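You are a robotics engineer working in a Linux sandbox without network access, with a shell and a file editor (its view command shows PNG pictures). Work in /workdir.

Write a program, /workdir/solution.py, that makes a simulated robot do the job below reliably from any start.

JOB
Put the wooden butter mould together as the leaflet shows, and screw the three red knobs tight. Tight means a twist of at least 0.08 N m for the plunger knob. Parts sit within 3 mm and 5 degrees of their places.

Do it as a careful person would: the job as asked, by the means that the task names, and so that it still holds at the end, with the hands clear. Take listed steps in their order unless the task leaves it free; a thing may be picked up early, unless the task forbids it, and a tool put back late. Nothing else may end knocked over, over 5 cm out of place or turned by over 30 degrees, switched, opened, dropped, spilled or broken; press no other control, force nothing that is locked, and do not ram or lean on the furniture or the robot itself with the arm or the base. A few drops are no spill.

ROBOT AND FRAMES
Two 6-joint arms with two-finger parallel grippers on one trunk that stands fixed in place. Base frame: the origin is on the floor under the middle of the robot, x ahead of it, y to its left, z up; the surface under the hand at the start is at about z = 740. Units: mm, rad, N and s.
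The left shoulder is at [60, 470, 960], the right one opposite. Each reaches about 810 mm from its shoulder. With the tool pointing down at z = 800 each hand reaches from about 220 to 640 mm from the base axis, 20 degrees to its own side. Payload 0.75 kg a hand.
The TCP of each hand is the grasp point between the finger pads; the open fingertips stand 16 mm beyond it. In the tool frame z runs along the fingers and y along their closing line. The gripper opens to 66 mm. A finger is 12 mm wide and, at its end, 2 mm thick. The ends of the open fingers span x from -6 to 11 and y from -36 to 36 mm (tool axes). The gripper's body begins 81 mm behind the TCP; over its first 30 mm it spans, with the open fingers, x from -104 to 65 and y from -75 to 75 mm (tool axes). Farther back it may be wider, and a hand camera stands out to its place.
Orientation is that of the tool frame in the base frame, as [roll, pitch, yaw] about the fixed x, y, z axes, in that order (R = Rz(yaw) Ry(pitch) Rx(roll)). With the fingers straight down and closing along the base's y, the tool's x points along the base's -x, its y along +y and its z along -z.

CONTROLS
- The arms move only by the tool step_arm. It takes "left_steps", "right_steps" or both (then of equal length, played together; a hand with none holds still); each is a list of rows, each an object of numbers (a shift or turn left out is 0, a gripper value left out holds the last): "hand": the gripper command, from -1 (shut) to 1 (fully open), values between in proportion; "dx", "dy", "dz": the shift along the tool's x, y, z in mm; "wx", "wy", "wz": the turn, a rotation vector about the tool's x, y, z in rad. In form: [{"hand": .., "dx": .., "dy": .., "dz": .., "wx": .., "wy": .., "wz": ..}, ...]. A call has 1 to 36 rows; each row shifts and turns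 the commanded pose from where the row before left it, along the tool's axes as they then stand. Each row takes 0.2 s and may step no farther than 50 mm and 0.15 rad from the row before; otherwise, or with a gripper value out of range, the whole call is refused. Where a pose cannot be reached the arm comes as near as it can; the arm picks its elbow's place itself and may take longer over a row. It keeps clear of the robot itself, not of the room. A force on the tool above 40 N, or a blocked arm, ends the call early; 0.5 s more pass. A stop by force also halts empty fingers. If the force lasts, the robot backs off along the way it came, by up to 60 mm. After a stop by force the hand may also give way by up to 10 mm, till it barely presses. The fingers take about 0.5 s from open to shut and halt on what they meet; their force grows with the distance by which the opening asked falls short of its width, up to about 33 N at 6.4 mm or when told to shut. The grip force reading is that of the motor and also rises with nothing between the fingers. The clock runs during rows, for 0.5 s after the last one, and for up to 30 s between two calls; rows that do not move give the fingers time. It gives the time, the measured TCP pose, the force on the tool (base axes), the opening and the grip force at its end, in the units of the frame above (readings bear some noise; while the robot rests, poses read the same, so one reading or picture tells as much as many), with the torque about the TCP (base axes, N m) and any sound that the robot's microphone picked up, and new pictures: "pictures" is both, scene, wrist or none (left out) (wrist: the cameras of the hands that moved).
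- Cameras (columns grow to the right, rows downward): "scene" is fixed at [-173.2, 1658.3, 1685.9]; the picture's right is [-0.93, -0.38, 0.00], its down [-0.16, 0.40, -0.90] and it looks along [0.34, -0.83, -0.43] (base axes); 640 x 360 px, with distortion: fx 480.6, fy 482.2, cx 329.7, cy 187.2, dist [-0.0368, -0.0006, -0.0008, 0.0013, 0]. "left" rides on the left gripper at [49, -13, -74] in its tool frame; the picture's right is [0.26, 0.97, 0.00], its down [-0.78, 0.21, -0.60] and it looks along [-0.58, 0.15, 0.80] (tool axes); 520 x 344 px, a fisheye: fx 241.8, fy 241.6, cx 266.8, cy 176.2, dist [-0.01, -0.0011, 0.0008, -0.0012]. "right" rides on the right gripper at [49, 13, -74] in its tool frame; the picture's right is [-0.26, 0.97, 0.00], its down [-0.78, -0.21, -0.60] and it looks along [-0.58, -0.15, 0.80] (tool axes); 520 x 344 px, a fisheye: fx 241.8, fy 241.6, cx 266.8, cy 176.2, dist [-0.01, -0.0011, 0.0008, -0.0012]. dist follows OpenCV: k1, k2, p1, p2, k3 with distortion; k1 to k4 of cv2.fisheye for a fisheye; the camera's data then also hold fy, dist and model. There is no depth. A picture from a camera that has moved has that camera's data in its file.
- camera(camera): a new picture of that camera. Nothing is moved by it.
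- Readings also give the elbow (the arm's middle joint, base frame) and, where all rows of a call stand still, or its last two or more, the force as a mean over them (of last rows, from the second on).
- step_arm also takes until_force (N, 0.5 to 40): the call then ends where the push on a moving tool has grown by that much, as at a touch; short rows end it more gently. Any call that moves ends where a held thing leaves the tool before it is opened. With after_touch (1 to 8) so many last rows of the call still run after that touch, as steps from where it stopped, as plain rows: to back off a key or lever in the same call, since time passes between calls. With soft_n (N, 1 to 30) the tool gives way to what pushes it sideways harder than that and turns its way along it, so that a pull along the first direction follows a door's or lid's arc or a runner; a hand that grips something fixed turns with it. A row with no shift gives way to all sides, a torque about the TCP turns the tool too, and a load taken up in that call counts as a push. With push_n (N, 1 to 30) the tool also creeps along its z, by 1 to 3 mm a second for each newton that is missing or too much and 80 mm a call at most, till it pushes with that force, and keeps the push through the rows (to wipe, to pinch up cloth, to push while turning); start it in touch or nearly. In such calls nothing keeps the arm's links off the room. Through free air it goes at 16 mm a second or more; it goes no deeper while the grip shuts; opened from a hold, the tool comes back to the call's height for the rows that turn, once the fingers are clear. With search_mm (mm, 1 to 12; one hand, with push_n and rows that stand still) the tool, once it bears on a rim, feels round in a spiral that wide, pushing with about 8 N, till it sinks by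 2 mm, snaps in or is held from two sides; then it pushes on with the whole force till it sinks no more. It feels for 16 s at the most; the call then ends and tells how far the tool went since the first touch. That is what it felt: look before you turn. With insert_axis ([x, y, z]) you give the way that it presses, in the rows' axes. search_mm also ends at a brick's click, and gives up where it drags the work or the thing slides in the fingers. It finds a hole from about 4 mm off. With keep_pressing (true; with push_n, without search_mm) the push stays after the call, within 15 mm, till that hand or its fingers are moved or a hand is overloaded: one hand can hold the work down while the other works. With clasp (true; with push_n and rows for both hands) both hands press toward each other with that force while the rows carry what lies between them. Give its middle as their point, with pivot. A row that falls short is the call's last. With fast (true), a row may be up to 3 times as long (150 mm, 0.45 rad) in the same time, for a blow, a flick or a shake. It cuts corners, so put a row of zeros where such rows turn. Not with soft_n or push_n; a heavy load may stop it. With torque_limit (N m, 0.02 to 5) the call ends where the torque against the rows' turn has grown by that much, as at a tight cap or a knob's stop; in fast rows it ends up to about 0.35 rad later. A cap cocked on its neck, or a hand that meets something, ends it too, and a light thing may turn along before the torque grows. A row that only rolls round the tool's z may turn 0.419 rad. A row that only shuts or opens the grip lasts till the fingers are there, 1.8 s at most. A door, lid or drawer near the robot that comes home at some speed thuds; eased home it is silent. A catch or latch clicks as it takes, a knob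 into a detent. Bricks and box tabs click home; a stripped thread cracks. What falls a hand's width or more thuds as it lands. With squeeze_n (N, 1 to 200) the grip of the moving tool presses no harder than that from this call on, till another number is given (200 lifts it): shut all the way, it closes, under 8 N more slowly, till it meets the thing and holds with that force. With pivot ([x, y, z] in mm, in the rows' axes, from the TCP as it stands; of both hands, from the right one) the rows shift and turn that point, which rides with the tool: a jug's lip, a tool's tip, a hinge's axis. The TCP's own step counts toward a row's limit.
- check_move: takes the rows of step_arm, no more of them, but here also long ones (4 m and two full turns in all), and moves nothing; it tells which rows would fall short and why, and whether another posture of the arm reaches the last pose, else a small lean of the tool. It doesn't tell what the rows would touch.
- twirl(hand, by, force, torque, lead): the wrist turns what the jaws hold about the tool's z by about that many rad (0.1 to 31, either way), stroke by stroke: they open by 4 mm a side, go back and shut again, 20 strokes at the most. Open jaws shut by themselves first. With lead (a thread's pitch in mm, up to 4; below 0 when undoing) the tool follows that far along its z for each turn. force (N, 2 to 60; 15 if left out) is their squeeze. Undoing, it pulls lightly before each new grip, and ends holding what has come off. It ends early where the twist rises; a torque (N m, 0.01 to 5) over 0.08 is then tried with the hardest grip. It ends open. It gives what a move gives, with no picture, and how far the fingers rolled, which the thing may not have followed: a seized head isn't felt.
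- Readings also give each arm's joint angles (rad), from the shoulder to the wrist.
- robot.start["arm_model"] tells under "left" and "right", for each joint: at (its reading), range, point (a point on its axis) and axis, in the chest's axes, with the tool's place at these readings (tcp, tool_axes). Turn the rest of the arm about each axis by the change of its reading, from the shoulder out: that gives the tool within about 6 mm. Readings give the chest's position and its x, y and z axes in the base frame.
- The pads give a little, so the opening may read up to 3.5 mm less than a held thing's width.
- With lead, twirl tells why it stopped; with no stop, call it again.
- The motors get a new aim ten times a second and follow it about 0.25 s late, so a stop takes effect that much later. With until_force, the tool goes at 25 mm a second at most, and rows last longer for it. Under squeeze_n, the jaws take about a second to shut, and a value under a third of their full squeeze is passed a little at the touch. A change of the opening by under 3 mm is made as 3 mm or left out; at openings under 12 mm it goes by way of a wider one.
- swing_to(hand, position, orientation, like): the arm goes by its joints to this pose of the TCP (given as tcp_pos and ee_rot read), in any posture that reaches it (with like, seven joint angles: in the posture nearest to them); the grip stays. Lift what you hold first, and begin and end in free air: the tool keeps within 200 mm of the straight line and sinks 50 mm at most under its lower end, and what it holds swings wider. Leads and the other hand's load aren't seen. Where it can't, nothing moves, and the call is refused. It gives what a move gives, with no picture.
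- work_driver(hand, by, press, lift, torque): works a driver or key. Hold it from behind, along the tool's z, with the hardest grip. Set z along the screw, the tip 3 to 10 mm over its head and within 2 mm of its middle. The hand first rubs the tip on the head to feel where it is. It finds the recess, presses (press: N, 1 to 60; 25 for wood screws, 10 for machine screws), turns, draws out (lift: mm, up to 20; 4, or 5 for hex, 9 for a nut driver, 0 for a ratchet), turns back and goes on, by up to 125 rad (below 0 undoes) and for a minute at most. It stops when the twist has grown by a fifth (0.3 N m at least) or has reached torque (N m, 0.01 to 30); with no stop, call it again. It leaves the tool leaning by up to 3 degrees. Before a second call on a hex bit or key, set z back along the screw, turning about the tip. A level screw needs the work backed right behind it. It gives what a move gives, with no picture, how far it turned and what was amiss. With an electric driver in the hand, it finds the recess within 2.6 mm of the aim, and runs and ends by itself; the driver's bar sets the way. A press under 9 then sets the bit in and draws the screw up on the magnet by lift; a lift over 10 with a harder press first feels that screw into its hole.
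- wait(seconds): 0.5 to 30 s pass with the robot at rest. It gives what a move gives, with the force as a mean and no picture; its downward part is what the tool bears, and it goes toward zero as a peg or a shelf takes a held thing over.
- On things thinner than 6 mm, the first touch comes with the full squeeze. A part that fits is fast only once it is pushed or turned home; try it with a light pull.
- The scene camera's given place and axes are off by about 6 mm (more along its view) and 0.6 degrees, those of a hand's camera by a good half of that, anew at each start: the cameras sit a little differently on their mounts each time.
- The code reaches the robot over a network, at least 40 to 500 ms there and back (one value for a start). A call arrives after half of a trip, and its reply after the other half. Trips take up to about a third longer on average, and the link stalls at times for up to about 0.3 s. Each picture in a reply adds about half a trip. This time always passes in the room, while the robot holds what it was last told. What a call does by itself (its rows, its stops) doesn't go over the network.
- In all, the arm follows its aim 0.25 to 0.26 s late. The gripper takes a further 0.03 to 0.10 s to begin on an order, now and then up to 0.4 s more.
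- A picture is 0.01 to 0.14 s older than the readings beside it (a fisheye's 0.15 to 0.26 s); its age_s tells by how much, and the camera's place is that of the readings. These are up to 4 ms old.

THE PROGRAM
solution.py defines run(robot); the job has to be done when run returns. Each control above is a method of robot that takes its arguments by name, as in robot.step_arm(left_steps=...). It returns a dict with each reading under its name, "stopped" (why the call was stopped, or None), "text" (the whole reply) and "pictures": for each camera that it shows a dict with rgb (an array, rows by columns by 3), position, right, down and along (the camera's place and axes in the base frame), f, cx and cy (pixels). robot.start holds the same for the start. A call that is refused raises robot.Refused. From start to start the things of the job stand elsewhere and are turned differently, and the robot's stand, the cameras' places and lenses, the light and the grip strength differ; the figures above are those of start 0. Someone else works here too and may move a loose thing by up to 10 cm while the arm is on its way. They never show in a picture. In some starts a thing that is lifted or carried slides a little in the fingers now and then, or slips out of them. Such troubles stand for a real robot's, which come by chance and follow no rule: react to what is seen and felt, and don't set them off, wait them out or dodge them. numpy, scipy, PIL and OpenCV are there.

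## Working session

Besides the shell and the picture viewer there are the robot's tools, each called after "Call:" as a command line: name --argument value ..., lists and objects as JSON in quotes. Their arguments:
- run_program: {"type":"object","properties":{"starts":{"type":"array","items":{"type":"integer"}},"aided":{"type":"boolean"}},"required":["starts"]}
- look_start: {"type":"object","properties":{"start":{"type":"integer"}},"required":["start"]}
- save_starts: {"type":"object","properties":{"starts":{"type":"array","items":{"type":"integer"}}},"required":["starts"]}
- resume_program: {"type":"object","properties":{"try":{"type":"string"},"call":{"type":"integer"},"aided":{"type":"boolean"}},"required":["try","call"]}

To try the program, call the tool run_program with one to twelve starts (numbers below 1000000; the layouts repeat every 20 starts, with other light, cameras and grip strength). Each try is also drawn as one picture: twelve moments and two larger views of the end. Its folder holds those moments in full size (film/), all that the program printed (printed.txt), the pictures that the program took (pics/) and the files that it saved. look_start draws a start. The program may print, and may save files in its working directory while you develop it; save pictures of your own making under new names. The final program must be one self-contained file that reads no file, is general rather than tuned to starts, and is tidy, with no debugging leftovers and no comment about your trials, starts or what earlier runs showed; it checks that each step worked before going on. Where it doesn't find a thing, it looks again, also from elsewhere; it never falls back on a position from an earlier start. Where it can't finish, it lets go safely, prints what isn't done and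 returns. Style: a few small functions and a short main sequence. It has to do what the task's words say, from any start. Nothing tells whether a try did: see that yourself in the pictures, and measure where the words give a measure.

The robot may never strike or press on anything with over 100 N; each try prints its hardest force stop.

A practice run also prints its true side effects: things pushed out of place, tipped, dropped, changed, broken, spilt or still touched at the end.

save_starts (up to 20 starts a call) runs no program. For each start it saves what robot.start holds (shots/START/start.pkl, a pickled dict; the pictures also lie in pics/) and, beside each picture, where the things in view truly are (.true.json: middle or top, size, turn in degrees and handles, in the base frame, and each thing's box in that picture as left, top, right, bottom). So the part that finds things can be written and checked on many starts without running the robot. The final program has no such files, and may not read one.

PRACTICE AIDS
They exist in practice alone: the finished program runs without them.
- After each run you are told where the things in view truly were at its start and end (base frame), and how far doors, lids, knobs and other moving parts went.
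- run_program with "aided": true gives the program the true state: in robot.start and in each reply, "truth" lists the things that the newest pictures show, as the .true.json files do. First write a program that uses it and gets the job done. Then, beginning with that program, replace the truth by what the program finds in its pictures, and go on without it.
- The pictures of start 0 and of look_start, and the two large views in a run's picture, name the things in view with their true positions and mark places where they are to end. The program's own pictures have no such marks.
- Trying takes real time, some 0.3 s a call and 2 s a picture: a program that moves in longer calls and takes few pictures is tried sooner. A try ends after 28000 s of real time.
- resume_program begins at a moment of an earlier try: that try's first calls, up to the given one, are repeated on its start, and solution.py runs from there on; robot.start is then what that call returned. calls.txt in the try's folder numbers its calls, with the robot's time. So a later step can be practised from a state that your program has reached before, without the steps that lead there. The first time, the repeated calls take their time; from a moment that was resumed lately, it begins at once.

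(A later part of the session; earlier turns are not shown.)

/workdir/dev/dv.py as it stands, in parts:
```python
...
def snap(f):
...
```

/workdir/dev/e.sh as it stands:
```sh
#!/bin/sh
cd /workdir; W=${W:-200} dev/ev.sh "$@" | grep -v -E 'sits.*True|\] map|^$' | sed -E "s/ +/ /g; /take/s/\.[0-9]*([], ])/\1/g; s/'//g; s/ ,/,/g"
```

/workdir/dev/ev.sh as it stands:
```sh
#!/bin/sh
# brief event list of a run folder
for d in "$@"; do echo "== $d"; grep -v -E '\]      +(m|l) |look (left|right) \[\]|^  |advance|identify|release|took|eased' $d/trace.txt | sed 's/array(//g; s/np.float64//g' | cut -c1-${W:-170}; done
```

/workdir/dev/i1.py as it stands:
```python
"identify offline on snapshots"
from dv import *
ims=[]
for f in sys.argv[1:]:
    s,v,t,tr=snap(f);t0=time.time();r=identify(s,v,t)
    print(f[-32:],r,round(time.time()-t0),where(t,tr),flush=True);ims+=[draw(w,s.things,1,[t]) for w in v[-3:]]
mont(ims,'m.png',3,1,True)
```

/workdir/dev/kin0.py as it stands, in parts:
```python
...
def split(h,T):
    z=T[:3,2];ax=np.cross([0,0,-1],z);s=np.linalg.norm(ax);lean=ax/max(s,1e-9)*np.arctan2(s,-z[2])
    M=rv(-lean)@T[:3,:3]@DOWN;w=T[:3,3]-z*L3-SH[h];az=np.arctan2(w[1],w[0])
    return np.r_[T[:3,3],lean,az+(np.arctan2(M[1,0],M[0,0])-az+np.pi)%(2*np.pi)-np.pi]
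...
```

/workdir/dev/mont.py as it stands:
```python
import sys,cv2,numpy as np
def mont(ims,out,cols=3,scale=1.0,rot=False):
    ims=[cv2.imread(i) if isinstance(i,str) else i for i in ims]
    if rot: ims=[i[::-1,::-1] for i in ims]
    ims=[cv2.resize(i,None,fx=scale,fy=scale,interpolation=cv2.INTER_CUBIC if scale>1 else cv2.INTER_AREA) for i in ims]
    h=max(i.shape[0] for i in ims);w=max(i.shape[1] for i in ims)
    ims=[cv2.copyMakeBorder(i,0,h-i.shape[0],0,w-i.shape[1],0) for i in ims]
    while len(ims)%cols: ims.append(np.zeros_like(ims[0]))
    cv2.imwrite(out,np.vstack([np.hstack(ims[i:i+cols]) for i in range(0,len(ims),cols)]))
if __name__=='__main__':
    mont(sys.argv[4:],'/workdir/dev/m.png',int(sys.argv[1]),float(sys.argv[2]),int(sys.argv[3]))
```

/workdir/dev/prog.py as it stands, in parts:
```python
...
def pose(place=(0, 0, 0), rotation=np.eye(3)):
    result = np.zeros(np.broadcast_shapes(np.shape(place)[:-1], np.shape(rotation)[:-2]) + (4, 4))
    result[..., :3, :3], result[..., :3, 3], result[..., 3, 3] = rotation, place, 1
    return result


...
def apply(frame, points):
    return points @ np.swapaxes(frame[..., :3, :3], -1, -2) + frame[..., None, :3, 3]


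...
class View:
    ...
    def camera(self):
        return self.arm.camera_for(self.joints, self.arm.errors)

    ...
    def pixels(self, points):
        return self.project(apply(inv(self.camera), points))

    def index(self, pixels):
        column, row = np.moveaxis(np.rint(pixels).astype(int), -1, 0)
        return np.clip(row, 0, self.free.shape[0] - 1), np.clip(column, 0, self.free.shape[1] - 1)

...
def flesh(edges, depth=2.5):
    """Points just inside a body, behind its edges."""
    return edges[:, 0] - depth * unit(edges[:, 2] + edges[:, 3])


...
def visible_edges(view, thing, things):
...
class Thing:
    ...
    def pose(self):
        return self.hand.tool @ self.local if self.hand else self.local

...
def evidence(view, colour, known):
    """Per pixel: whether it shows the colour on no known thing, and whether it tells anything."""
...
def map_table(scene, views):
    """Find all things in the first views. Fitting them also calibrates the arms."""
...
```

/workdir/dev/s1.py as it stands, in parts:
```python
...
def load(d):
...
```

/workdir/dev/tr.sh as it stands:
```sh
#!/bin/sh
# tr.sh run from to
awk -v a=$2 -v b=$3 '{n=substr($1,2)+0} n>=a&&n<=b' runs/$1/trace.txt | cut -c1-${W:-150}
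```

```bash
cd /workdir; dev/e.sh runs/020_*
```

```text
== runs/020_start27
[0 t0] /workdir/runs/020_start27
[36 t76] take (base, left, [397, 62, 740 ]), tilt, 0, goal, [289, -21, 740 ]))
[66 t130] look left [base]
[66 t130] take (side, left, [411, 389, 748 ]), tilt, 0, goal, [311, -29, 756 ]))
[96 t164] BLOCKED 2.6 in 11 Fz 13.7 [-0.06 0.7 2.62 0.21 0.38 -0.11]
[112 t180] BLOCKED 3.4 in 12 Fz 14.6 [ 1.25 -1.37 3.45 -0.73 -0.75 0.17]
[126 t194] BLOCKED 3.3 in 10 Fz 11.8 [-0.15 -1.07 3.27 -0.73 -0.16 0.19]
[142 t209] BLOCKED 3.1 in 12 Fz 16.4 [ 0.82 -1.13 3.09 -0.48 -0.19 -0.13]
[166 t232] BLOCKED 3.8 in 20 Fz 11.2 [ 0.52 -0.26 3.77 -0.62 -0.51 -0.07]
[186 t250] BLOCKED 7.0 in 16 Fz 12.4 [ 0.19 0.06 6.95 -1.77 -0.56 -0.08]
[212 t274] BLOCKED 3.7 in 22 Fz 13.3 [ 1.28 -1.07 3.73 -0.27 -0.13 0.16]
[231 t292] BLOCKED 4.2 in 15 Fz 16.0 [ 1.07 -0.91 4.22 -1.01 -0.27 -0.11]
[231 t292] PRINT Trying again: the side does not go in.
[244 t308] look left [side]
[244 t308] take (side, left, [409, 90, 740 ]), tilt, 0, goal, [312, -31, 756 ]))
[279 t343] BLOCKED 4.2 in 16 Fz 7.8 [ 0.21 0.43 4.23 -0.33 -0.48 -0.25]
[296 t360] BLOCKED 4.0 in 13 Fz 9.5 [ 0.2 0.24 4.02 -0.71 -0.53 -0.12]
[310 t374] BLOCKED 4.9 in 10 Fz 10.5 [ 0.09 0.03 4.87 -0.71 -0.27 -0.13]
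[335 t397] BLOCKED 3.7 in 21 Fz 10.1 [-0.33 -0.55 3.65 -0.92 -0.57 -0.19]
[364 t424] BLOCKED 4.8 in 25 Fz 11.1 [-0.31 -1.25 4.76 -0.75 -0.73 0.05]
[389 t447] BLOCKED 3.9 in 21 Fz 12.8 [ 0.02 -0.77 3.93 -0.74 -0.91 -0.23]
[407 t464] BLOCKED 4.8 in 14 Fz 15.3 [ 1.47 0.43 4.76 -2.27 -1.17 -0.45]
[422 t479] BLOCKED 4.8 in 11 Fz 14.5 [-0.02 1.18 4.78 -3.67 -1.86 -0.54]
[422 t479] PRINT Trying again: the side does not go in.
[435 t495] look left [side]
[435 t495] take (side, left, [410, 90, 740 ]), tilt, 0, goal, [312, -32, 756 ]))
[462 t524] BLOCKED 4.6 in 8 Fz 7.8 [ 0.06 -0.66 4.57 -0.43 0.2 -0.01]
[478 t539] BLOCKED 4.2 in 12 Fz 11.9 [ 0.4 -0.58 4.16 -0.54 -0.83 -0.3 ]
[497 t557] BLOCKED 3.7 in 15 Fz 14.5 [ 0.93 -0.29 3.74 -0.86 -0.99 -0.05]
[514 t574] BLOCKED 4.0 in 13 Fz 10.4 [-0.74 0.06 3.96 -0.21 -0.09 0.16]
[525 t585] BLOCKED 4.7 in 7 Fz 11.3 [-0.12 -0.98 4.71 -1.2 -0.63 -0.34]
[550 t608] BLOCKED 3.4 in 21 Fz 15.1 [-0.09 -0.38 3.39 -0.5 -0.53 -0.15]
[570 t627] BLOCKED 4.5 in 16 Fz 15.8 [ 0.86 0.33 4.53 -2.22 -0.76 -0.29]
[591 t646] BLOCKED 4.3 in 17 Fz 14.9 [ 0.64 0.56 4.34 -3.37 -1.62 -0.73]
[591 t646] PRINT Trying again: the side does not go in.
[603 t662] look left [side]
[603 t662] take (side, left, [411, 91, 740 ]), tilt, 0, goal, [312, -33, 756 ]))
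[630 t690] BLOCKED 7.7 in 8 Fz 7.3 [ 1.23 -1.17 7.73 -0.41 0.12 -0.21]
[654 t712] BLOCKED 4.4 in 20 Fz 9.0 [-0.13 -0.17 4.35 -0.21 -0.09 0.03]
[675 t732] BLOCKED 4.7 in 17 Fz 11.4 [ 0.14 -0.46 4.66 -1.83 -0.63 -0.23]
[686 t743] BLOCKED 5.0 in 7 Fz 10.1 [ 0.01 0.27 4.99 -0.63 0.14 -0.15]
[701 t758] BLOCKED 4.7 in 11 Fz 14.3 [ 0.47 -0.32 4.67 -0.91 -0.45 -0.27]
[719 t776] BLOCKED 4.2 in 14 Fz 14.5 [ 0.43 -0.35 4.16 -0.54 -0.76 -0.11]
[737 t792] BLOCKED 5.0 in 14 Fz 13.2 [ 0.39 -1.19 4.99 -3.1 -1.61 -0.42]
[765 t818] BLOCKED 5.6 in 24 Fz 15.4 [ 0.22 0.62 5.59 -3.77 -2.05 -0.39]
[765 t818] PRINT Trying again: the side does not go in.
[772 t827] BLOCKED 2.4 in 3 Fz 9.6 [ 1.85 -0.15 2.37 -0.02 -0.07 0.28]
[776 t832] look left [side]
[776 t832] take (side, left, [412, 90, 740 ]), tilt, 0, goal, [311, -42, 756 ]))
[803 t861] BLOCKED 7.3 in 7 Fz 10.4 [ 0.12 -0.97 7.34 -1.22 -0.72 0.06]
[826 t883] BLOCKED 4.8 in 19 Fz 8.3 [-0.28 -0.09 4.84 -0.87 -0.7 -0.13]
[838 t895] BLOCKED 5.4 in 8 Fz 10.3 [-0.16 -0.79 5.37 -0. -0.12 -0.12]
[854 t911] BLOCKED 3.6 in 12 Fz 15.5 [ 1.17 -0.33 3.57 -0.69 -0.77 0.01]
[870 t926] BLOCKED 10.1 in 12 Fz 12.8 [ 0.02 -0.93 10.14 -2.65 -1.04 -0.22]
[884 t940] BLOCKED 5.3 in 10 Fz 15.4 [ 0.65 -0.16 5.31 -3.67 -1.85 -0.32]
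[902 t958] BLOCKED 4.6 in 14 Fz 13.1 [ 0. -0.27 4.64 -3.36 -1.43 -0.24]
[916 t972] BLOCKED 4.5 in 10 Fz 15.1 [ 1.62 0.14 4.51 -4.14 -1.93 -0.36]
[916 t972] PRINT Trying again: the side does not go in.
[929 t988] look left [side]
[929 t988] take (side, left, [410, 89, 740 ]), tilt, 0, goal, [310, -46, 756 ]))
[955 t1016] BLOCKED 4.9 in 7 Fz 7.6 [ 0.6 0.06 4.87 -0.15 -0.03 -0.02]
[971 t1032] BLOCKED 4.2 in 12 Fz 15.0 [ 0.36 -0.57 4.23 -0.69 -0.23 -0.26]
[985 t1046] BLOCKED 4.2 in 10 Fz 9.1 [ 0.05 -0.23 4.18 -0.93 -0.36 -0.13]
[997 t1059] BLOCKED 4.7 in 8 Fz 10.2 [-0.42 0.16 4.68 -0.48 -0.37 -0.26]
[1015 t1076] BLOCKED 5.0 in 14 Fz 16.7 [ 0.56 0.48 4.98 -2.4 -1.31 -0.26]
[1036 t1095] BLOCKED 5.1 in 17 Fz 14.1 [-0.27 0.17 5.14 -3.52 -1.55 -0.26]
[1061 t1119] BLOCKED 5.5 in 21 Fz 14.8 [-0.13 -0.92 5.48 -2.43 -1.08 -0.17]
[1082 t1138] BLOCKED 5.0 in 17 Fz 16.3 [-0.13 0.28 4.98 -3.89 -2.02 -0.38]
[1082 t1138] PRINT Trying again: the side does not go in.
[1094 t1154] look left [side]
[1094 t1154] take (side, left, [410, 91, 740 ]), tilt, 0, goal, [310, -48, 756 ]))
[1120 t1183] BLOCKED 3.8 in 8 Fz 15.1 [ 0.15 -0.31 3.75 0.18 0.37 0.01]
[1136 t1198] BLOCKED 4.6 in 12 Fz 13.3 [ 0.55 -1.87 4.55 -0.55 -0.09 0.16]
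[1148 t1210] BLOCKED 3.4 in 8 Fz 10.2 [ 0.29 -1.37 3.42 -0.69 -0.19 0.1 ]
[1162 t1224] BLOCKED 4.1 in 10 Fz 13.1 [-0.23 -0.95 4.1 -0.74 0.17 0.02]
[1172 t1235] BLOCKED 3.8 in 6 Fz 11.9 [ 0.19 -1. 3.79 -0.33 0.27 0.12]
[1193 t1255] BLOCKED 4.0 in 17 Fz 18.8 [ 0.35 -1.11 4.01 -1.14 -0.53 -0.33]
[1207 t1268] BLOCKED 4.3 in 10 Fz 13.5 [-0.07 -0.88 4.3 -1.42 -0.42 -0.41]
[1227 t1287] BLOCKED 5.0 in 16 Fz 16.3 [ 0.8 0.2 5.01 -3.18 -1.44 -0. ]
[1227 t1287] PRINT Trying again: the side does not go in.
[1239 t1303] look left [side]
[1239 t1303] take (side, left, [410, 90, 740 ]), tilt, 0, goal, [310, -47, 756 ]))
[1271 t1336] BLOCKED 5.4 in 13 Fz 7.5 [ 0.05 0.31 5.38 -0.28 0.02 0.03]
[1287 t1352] BLOCKED 3.5 in 12 Fz 15.8 [ 0.49 -1.18 3.55 -0.56 -0.66 -0.23]
[1298 t1363] BLOCKED 3.7 in 7 Fz 10.5 [-0.83 0.15 3.71 -0.47 -0.39 0.05]
[1318 t1382] BLOCKED 4.9 in 16 Fz 14.1 [ 0.27 1.26 4.89 -1.68 -0.92 -0.21]
[1335 t1399] BLOCKED 5.3 in 13 Fz 11.5 [-0.21 -0.01 5.29 -3.22 -1.56 -0.35]
[1355 t1418] BLOCKED 4.8 in 16 Fz 15.1 [-0.17 -0.12 4.78 -3.72 -1.65 -0.46]
[1376 t1438] BLOCKED 4.1 in 17 Fz 18.3 [ 1.27 0.63 4.15 -3.07 -1.44 -0.28]
[1398 t1458] BLOCKED 5.1 in 18 Fz 16.0 [ 1.72 0.56 5.11 -4.07 -2. -0.26]
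[1398 t1458] PRINT Trying again: the side does not go in.
[1409 t1473] look left [side]
[1409 t1473] take (side, left, [410, 90, 740 ]), tilt, 0, goal, [310, -49, 756 ]))
[1441 t1506] BLOCKED 5.2 in 9 Fz 9.0 [1.47 2.77 5.2 0.69 0. 0.32]
[1457 t1522] BLOCKED 5.3 in 12 Fz 13.8 [ 2.08 -0.54 5.35 -0.66 -1.26 0.38]
[1477 t1540] BLOCKED 4.6 in 16 Fz 10.0 [ 0.23 -0.69 4.59 -0.3 -0.32 -0.17]
[1492 t1555] BLOCKED 4.6 in 11 Fz 12.3 [ 0.11 0.3 4.57 -1.73 -0.85 -0.15]
[1510 t1572] BLOCKED 4.6 in 14 Fz 13.9 [-0.82 0.08 4.62 -2.84 -1.38 -0.41]
[1529 t1590] BLOCKED 4.5 in 15 Fz 13.5 [-0.37 0.88 4.47 -3.48 -1.64 -0.32]
[1544 t1605] BLOCKED 5.1 in 11 Fz 16.9 [ 0.39 -0.55 5.14 -2.79 -1.38 -0.12]
[1563 t1623] BLOCKED 5.2 in 15 Fz 14.7 [ 0.87 -0.1 5.24 -3.33 -1.21 -0.18]
[1563 t1623] PRINT Trying again: the side does not go in.
[1575 t1639] look left [side]
[1575 t1639] take (side, left, [411, 90, 740 ]), tilt, 0, goal, [311, -48, 756 ]))
[1605 t1670] BLOCKED 4.7 in 11 Fz 12.6 [ 0.84 -1.59 4.69 -0.75 -0.62 0.01]
[1616 t1682] BLOCKED 5.1 in 7 Fz 8.1 [-0.42 -0.7 5.11 -0.89 -1.02 -0.33]
[1628 t1694] BLOCKED 3.9 in 8 Fz 9.9 [ 0.08 -0.25 3.85 -0.49 -0.45 0.02]
[1639 t1706] BLOCKED 4.1 in 7 Fz 10.9 [-0.12 0.35 4.1 -1.96 -1. -0.08]
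[1655 t1722] BLOCKED 3.9 in 12 Fz 11.8 [ 0.24 0.74 3.93 -2.55 -1.2 -0.33]
[1667 t1734] BLOCKED 4.6 in 8 Fz 12.7 [-0.45 0.56 4.62 -3.75 -1.51 -0.5 ]
[1684 t1751] BLOCKED 5.1 in 13 Fz 13.7 [ 0.47 -0.14 5.13 -3.13 -1.26 -0.34]
[1701 t1767] BLOCKED 5.0 in 13 Fz 14.1 [ 0.78 0.39 5.05 -3.9 -1.69 -0.35]
[1701 t1767] PRINT Trying again: the side does not go in.
[1712 t1782] look left [side]
[1712 t1782] take (side, left, [411, 90, 740 ]), tilt, 0, goal, [311, -52, 756 ]))
[1741 t1813] BLOCKED 5.9 in 9 Fz 8.8 [ 0.02 0.97 5.85 -0.11 -0.53 -0.09]
[1749 t1822] BLOCKED 5.7 in 4 Fz 10.1 [-0.58 -0.13 5.73 -1.27 -0.78 -0.2 ]
[1766 t1838] BLOCKED 4.7 in 13 Fz 14.8 [-0.2 0.3 4.74 -1.95 -1.02 -0.1 ]
[1777 t1850] BLOCKED 5.5 in 7 Fz 10.1 [ 0.12 0.42 5.51 -2.02 -0.8 -0.21]
[1789 t1862] BLOCKED 4.5 in 8 Fz 11.3 [ 0.13 0.32 4.46 -3.36 -1.72 -0.46]
[1803 t1876] BLOCKED 4.5 in 10 Fz 12.7 [-0.31 -1.63 4.52 -3.7 -1.57 -0.17]
[1825 t1897] BLOCKED 4.1 in 18 Fz 14.5 [ 0.18 0.82 4.13 -2.62 -1.19 -0.23]
[1843 t1914] BLOCKED 4.6 in 14 Fz 14.2 [ 0.64 0.41 4.64 -3.52 -1.72 -0.54]
[1843 t1914] PRINT Trying again: the side does not go in.
[1854 t1929] look left [side]
[1854 t1929] take (side, left, [409, 89, 740 ]), tilt, 0, goal, [310, -56, 756 ]))
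[1879 t1957] BLOCKED 5.7 in 7 Fz 10.1 [-0.16 1.87 5.7 0.76 0.26 -0.11]
[1889 t1967] BLOCKED 4.6 in 6 Fz 12.9 [ 1.01 -1.16 4.6 -1.21 -0.69 0.14]
[1905 t1983] BLOCKED 4.7 in 12 Fz 11.6 [-0.16 0.13 4.74 -0.07 -0.24 0.13]
[1932 t2008] BLOCKED 5.1 in 23 Fz 14.7 [ 1.01 0.15 5.08 -1.87 -1.06 -0.31]
[1945 t2021] BLOCKED 6.0 in 9 Fz 11.1 [ 0.19 -0.8 5.98 -3.03 -1.26 -0.07]
[1958 t2034] BLOCKED 5.2 in 9 Fz 15.0 [-0.47 -0.39 5.19 -3.84 -1.66 -0.42]
[1983 t2057] BLOCKED 4.8 in 21 Fz 18.1 [ 0.12 0.37 4.85 -1.91 -1.06 -0.03]
[2006 t2078] BLOCKED 4.2 in 19 Fz 16.5 [ 0.71 -0.11 4.18 -3.61 -1.71 -0.18]
[2006 t2078] PRINT Trying again: the side does not go in.
[2006 t2078] PRINT Stopped, as a step failed too often. Not done: fit a side, fit a side, fit a divider, fit a divider, fit a end, fit a end, fit a plunger, fit a plunger, fit a plunger, fit a yoke, f
[2011 t2087] BLOCKED 2.5 in 1 Fz 7.8 [-0.61 0.07 2.54 0.78 0.75 -0.25]
[2015 t2092] look left [side]
[2016 t2097] END
[2016 t2097] cpu 110.298285534
== runs/020_start904
[0 t0] /workdir/runs/020_start904
[36 t85] take (base, left, [401, 12, 740 ]), tilt, 0, goal, [353, -23, 740 ]))
[61 t139] look left [base]
[61 t139] take (side, left, [451, 393, 748 ]), tilt, 0, goal, [360, 3, 756 ]))
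[80 t166] PRINT Trying again: FORCED DROP 85.
[83 t171] locate side
[87 t176] look left [side]
[91 t184] look left [side]
[94 t191] look left [side]
[94 t191] identified True
[94 t191] located side [ 483.44 643.76 787.46 -129.01 3.12 -4.45]
[94 t191] take (side, left, [492, 392, 748 ]), tilt, 0, goal, [359, 3, 756 ]))
[115 t231] PRINT Trying again: FORCED DROP 83.
[118 t235] locate side
[122 t240] look left [side]
[127 t249] look left [side]
[130 t256] look left [side]
[130 t256] identified True
[130 t256] located side [ 450.06 394.14 804.04 119.64 -121.58 -13.4 ]
[130 t256] PRINT Stopped, as no hand can take the side Not done: fit a side, fit a side, fit a divider, fit a divider, fit a end, fit a end, fit a plunger, fit a plunger, fit a plunger, fit a yoke, f
[131 t271] END
[131 t271] cpu 45.397878705
```

```bash
cd /workdir; dev/tr.sh 020_start27 60 100 | grep -v ' l \[' | sed 's/  */ /g'; dev/tr.sh 020_start27 86 96 | grep ' l \['| sed 's/  */ /g'; cat > dev/tt.py <<'E'
"truth at calls: tt.py run name-part calls..."
import pickle,sys
L=pickle.load(open(f'/workdir/runs/{sys.argv[1]}/log.pkl','rb'))
for i in sys.argv[3:]:
    print(i,*[(t['name'].split()[-1],*map(round,t['centre']),'yaw',round(t['yaw']),t['tilt'],*map(round,t['foot_top_z'])) for t in L[int(i)][2]['truth'] if any(n in t['name'] for n in sys.argv[2].split(','))])
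E
python3 dev/tt.py 020_start27 base,side 85 96 112 126 142 279 296
```

```text
[62 t125] release base
[66 t130] look left ['base']
[66 t130] m base True [ 0.62 0.89 17.85] [ 0.12 -1.84 0. -0. 0. -3.36]
[66 t130] advance side
[66 t130] take ('side', 'left', array([411.42, 389.38, 748. ]), 'tilt', 0, 'goal', array([311.02, -29.89, 756. ]))
[70 t137] look left []
[70 t137] m long rack True [0.7 0.89 0.07] [ 0.18 0.33 -0. 0. 0. -0.03]
[70 t137] m side True [0.71 0.99 0.5 ] [ 0.02 -0.19 -0. -0. 0. 0.04]
[70 t137] m side True [0.71 0.99 0.06] [ 0.01 -0.11 0. 0. 0. 0.1 ]
[80 t146] eased -0.1 in 10 Fz 3.0 [-0.34 0.3 -0.07 0.3 0.05 -0.01]
[81 t147] took 11.3 [-0.31 -0. -0.07 0. -0.3 -0. ]
[85 t155] look left []
[85 t155] m side True [0.71 0.99 0.6 ] [ 0.47 0.13 0.84 0.12 0.84 -0.02]
[85 t155] m base True [0.67 0.95 2.07] [ 0.99 -0.25 -0. 0. 0. -0.12]
[96 t164] BLOCKED 2.6 in 11 Fz 13.7 [-0.06 0.7 2.62 0.21 0.38 -0.11]
[100 t170] look left []
[100 t170] m side True [0.7 0.99 0.88] [-0.67 -0.12 0.38 0.3 -1.04 -0.26]
[100 t170] m base True [0.7 0.99 1.54] [-0.89 -0.09 0. 0. -0. 0.03]
[86 t156] l [-1.37 -0.7 13.59 0.61 0.34 -0.17] Fz 1.3 lead [ 1. -14. 3. -3. -3. 2.]
[87 t157] l [-1.1 -1.23 13. 0.46 0.26 -0.28] Fz 2.6 lead [ 3. -10. 5. -3. -5. 3.]
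[88 t158] l [-0.67 0.55 8.64 0.46 0.38 -0.25] Fz 1.0 lead [ 3. -10. -1. -1. -1. 3.]
[89 t159] l [-1.03 1.24 6.4 0.67 0.49 -0.25] Fz 1.0 lead [ 4. -13. -1. -1. -4. 3.]
[90 t160] l [ 0.56 -0.47 6.37 0.16 0.35 -0.22] Fz 2.3 lead [ 5. -13. -0. -5. -3. 6.]
[91 t160] l [ 0.13 -0.68 6.37 0.11 0.45 -0.19] Fz 2.7 lead [ 4. -13. 0. -3. -1. 5.]
[92 t161] l [ 0.07 -0.72 6.37 -0.02 0.69 -0.17] Fz 0.8 lead [ 3. -13. 1. 2. -0. 3.]
[93 t162] l [-0.02 -0.4 5.22 0.11 0.45 -0.19] Fz 3.1 lead [ 1. -13. -1. 9. 4. -1.]
[94 t163] l [-0.14 -0.18 4.35 0.11 0.45 -0.08] Fz 3.2 lead [ 1. -12. 1. 9. 1. 1.]
[95 t164] l [ 0.21 0.18 3.77 0.16 0.35 -0.11] Fz 5.2 lead [ 1. -10. 0. 7. -1. 1.]
[96 t164] l [-0.06 0.7 2.62 0.21 0.38 -0.11] Fz 13.7 lead [ 1. -7. -1. 7. -3. 1.]
85 ('base', 280, -5, 751, 'yaw', -94, 0, 740, 763) ('side', 308, -30, 802, 'yaw', -94, 1, 772, 832) ('side', 455, 387, 776, 'yaw', -88, 0, 748, 804)
96 ('base', 280, -5, 751, 'yaw', -94, 0, 740, 763) ('side', 309, -33, 788, 'yaw', -94, 2, 756, 820) ('side', 455, 387, 776, 'yaw', -88, 0, 748, 804)
112 ('base', 279, -5, 751, 'yaw', -94, 0, 740, 763) ('side', 309, -34, 788, 'yaw', -94, 2, 756, 820) ('side', 455, 387, 776, 'yaw', -88, 0, 748, 804)
126 ('base', 279, -5, 751, 'yaw', -94, 0, 740, 763) ('side', 308, -35, 788, 'yaw', -94, 2, 756, 820) ('side', 455, 387, 776, 'yaw', -88, 0, 748, 804)
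142 ('base', 280, -5, 751, 'yaw', -94, 0, 740, 763) ('side', 309, -34, 788, 'yaw', -94, 2, 756, 820) ('side', 455, 387, 776, 'yaw', -88, 0, 748, 804)
279 ('base', 280, -5, 751, 'yaw', -94, 0, 740, 763) ('side', 309, -32, 788, 'yaw', -94, 2, 756, 820) ('side', 455, 387, 776, 'yaw', -88, 0, 748, 804)
296 ('base', 280, -5, 751, 'yaw', -94, 0, 740, 763) ('side', 309, -32, 788, 'yaw', -94, 2, 756, 820) ('side', 455, 387, 776, 'yaw', -88, 0, 748, 804)
```

View /workdir/runs/020_start27/ov_0085.jpg

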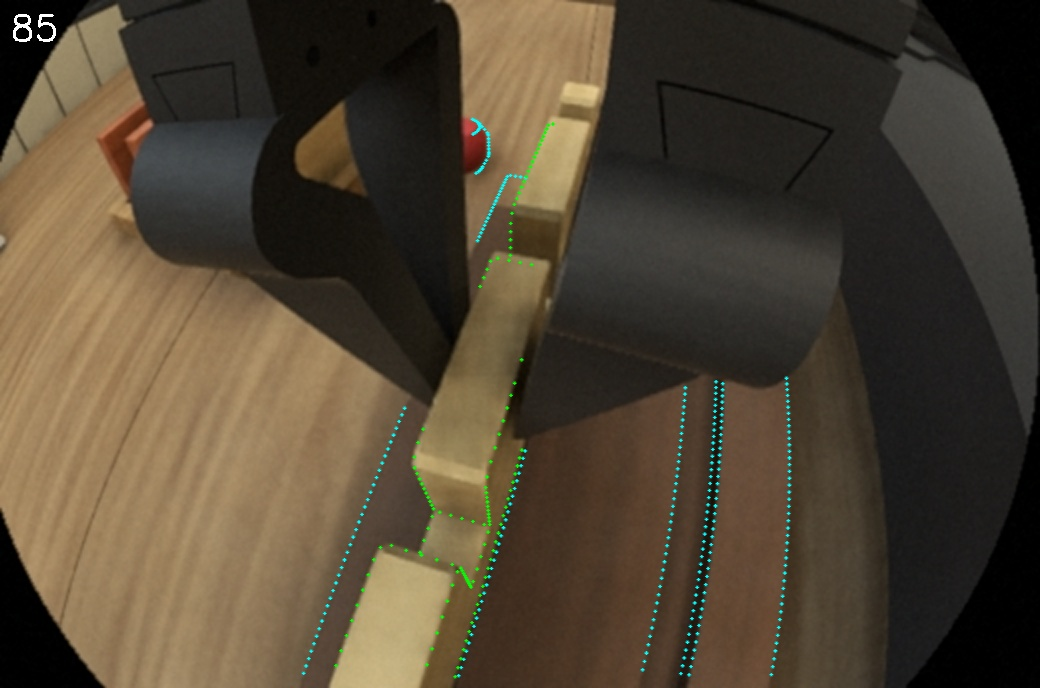

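```bash
cd /workdir/dev; python3 i1.py ../runs/020_start904/snap*id*; python3 tt.py 020_start904 side 83 94 118 130
```

```text
0_start904/snap_0094_id_side.pkl True 9 err [ -5.55 225.19  25.95] tilt 120/0 yaw -24/-90.0 at [492.0, 397.0, 776.0]
0_start904/snap_0130_id_side.pkl True 10 err [ 1.12 -3.53 -2.58] tilt 1/0 yaw -91/-90.0 at [448.0, 398.0, 776.0]
83 ('side', 450, 398, 776, 'yaw', -90, 0, 748, 804) ('side', 492, 397, 776, 'yaw', -90, 0, 748, 804)
94 ('side', 450, 398, 776, 'yaw', -90, 0, 748, 804) ('side', 492, 397, 776, 'yaw', -90, 0, 748, 804)
118 ('side', 448, 398, 776, 'yaw', -90, 0, 748, 804) ('side', 498, 399, 776, 'yaw', -90, 19, 748, 805)
130 ('side', 448, 398, 776, 'yaw', -90, 0, 748, 804) ('side', 498, 399, 776, 'yaw', -90, 19, 748, 805)
```

View /workdir/dev/m.png

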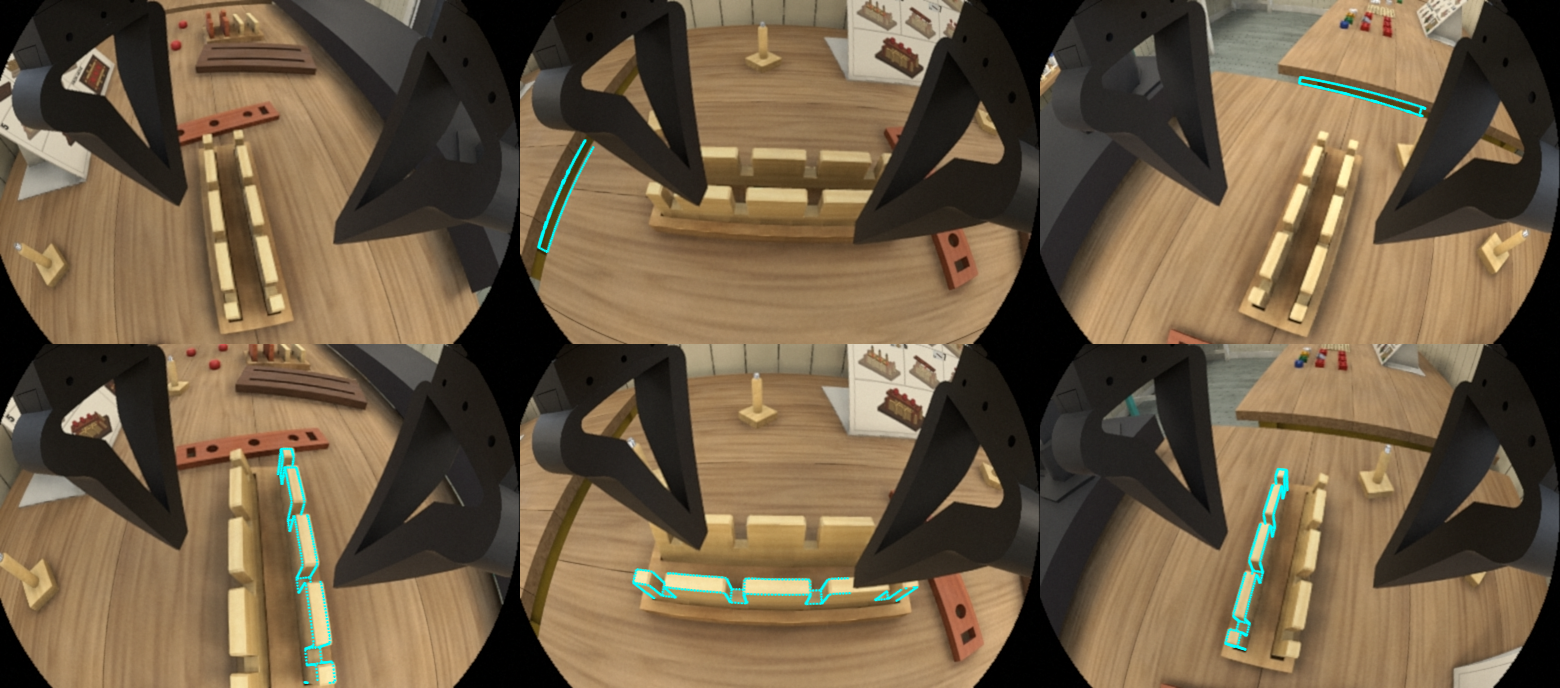

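```bash
cd /workdir/dev; cat > i2.py <<'E'
from dv import *
ims=[]
for f in sys.argv[1:]:
    s,v,t,tr=snap(f)
    for w in v[-3:]:
        e=evidence(w,t.shape.colour,[o for o in s.things if not o.lost and o is not t]);im=np.asarray(w.lens['rgb'])[...,::-1].copy();im[e[...,0]]=(255,255,0);im[~e[...,1]]//=3;ims.append(im)
        r,g,b=np.moveaxis(w.logs-s.table_colour[w.arm],-1,0);print(np.percentile((g-b)[w.colours['pale']&w.free],[1,10,50,80,90,95,99]))
mont(ims,'m.png',3,.9,True)
E
python3 i2.py ../runs/020_start904/snap_0094*id* ../runs/016_start4/snap*id*; cat > c3.py <<'E'
from s1 import *
for d in ['010_start0','010_start3','010_start5','010_start8','010_start11','020_start27']:
    s,views,tr=load('../runs/'+d);map_table(s,views);A=[]
    for w in views:
        r,g,b=np.moveaxis(w.logs-s.table_colour[w.arm],-1,0)
        for t in s.things:
            if t.shape.colour=='pale' and norm(t.pose[:3,3]-w.camera[:3,3])<400:
                i=w.index(w.pixels(apply(t.pose,flesh(visible_edges(w,t,s.things)))));A+=list(np.c_[(g-b)[i],g[i]])
    print(d,[t.name for t in s.things if t.lost],*np.percentile(A,[1,5,50,95,99],axis=0).T)
E
python3 c3.py
```

```text
[-0.1  -0.03  0.02  0.09  0.13  0.15  0.2 ]
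[-0.1  -0.06  0.16  0.22  0.25  0.59  0.78]
[-0.06 -0.03  0.04  0.11  0.18  0.49  0.7 ]
[-0.07 -0.02  0.05  0.13  0.42  0.64  0.69]
[-0.08 -0.03  0.05  0.13  0.43  0.66  0.72]
[-0.08  0.    0.06  0.11  0.16  0.28  0.51]
010_start0 ['plunger', 'plunger'] [-0.33 -0.26  0.03  0.17  0.2 ] [-0.57 -0.35  0.22  0.49  0.55]
010_start3 ['plunger'] [-0.29 -0.2   0.02  0.15  0.18] [-0.59 -0.37  0.2   0.5   0.55]
010_start5 [] [-0.31 -0.25  0.03  0.18  0.2 ] [-0.5  -0.33  0.19  0.45  0.51]
010_start8 [] [-0.29 -0.26  0.03  0.17  0.2 ] [-0.57 -0.35  0.18  0.51  0.6 ]
010_start11 [] [-0.29 -0.17  0.03  0.15  0.18] [-0.5  -0.36  0.16  0.45  0.47]
020_start27 [] [-0.33 -0.26  0.04  0.21  0.24] [-0.61 -0.43  0.23  0.49  0.55]
```

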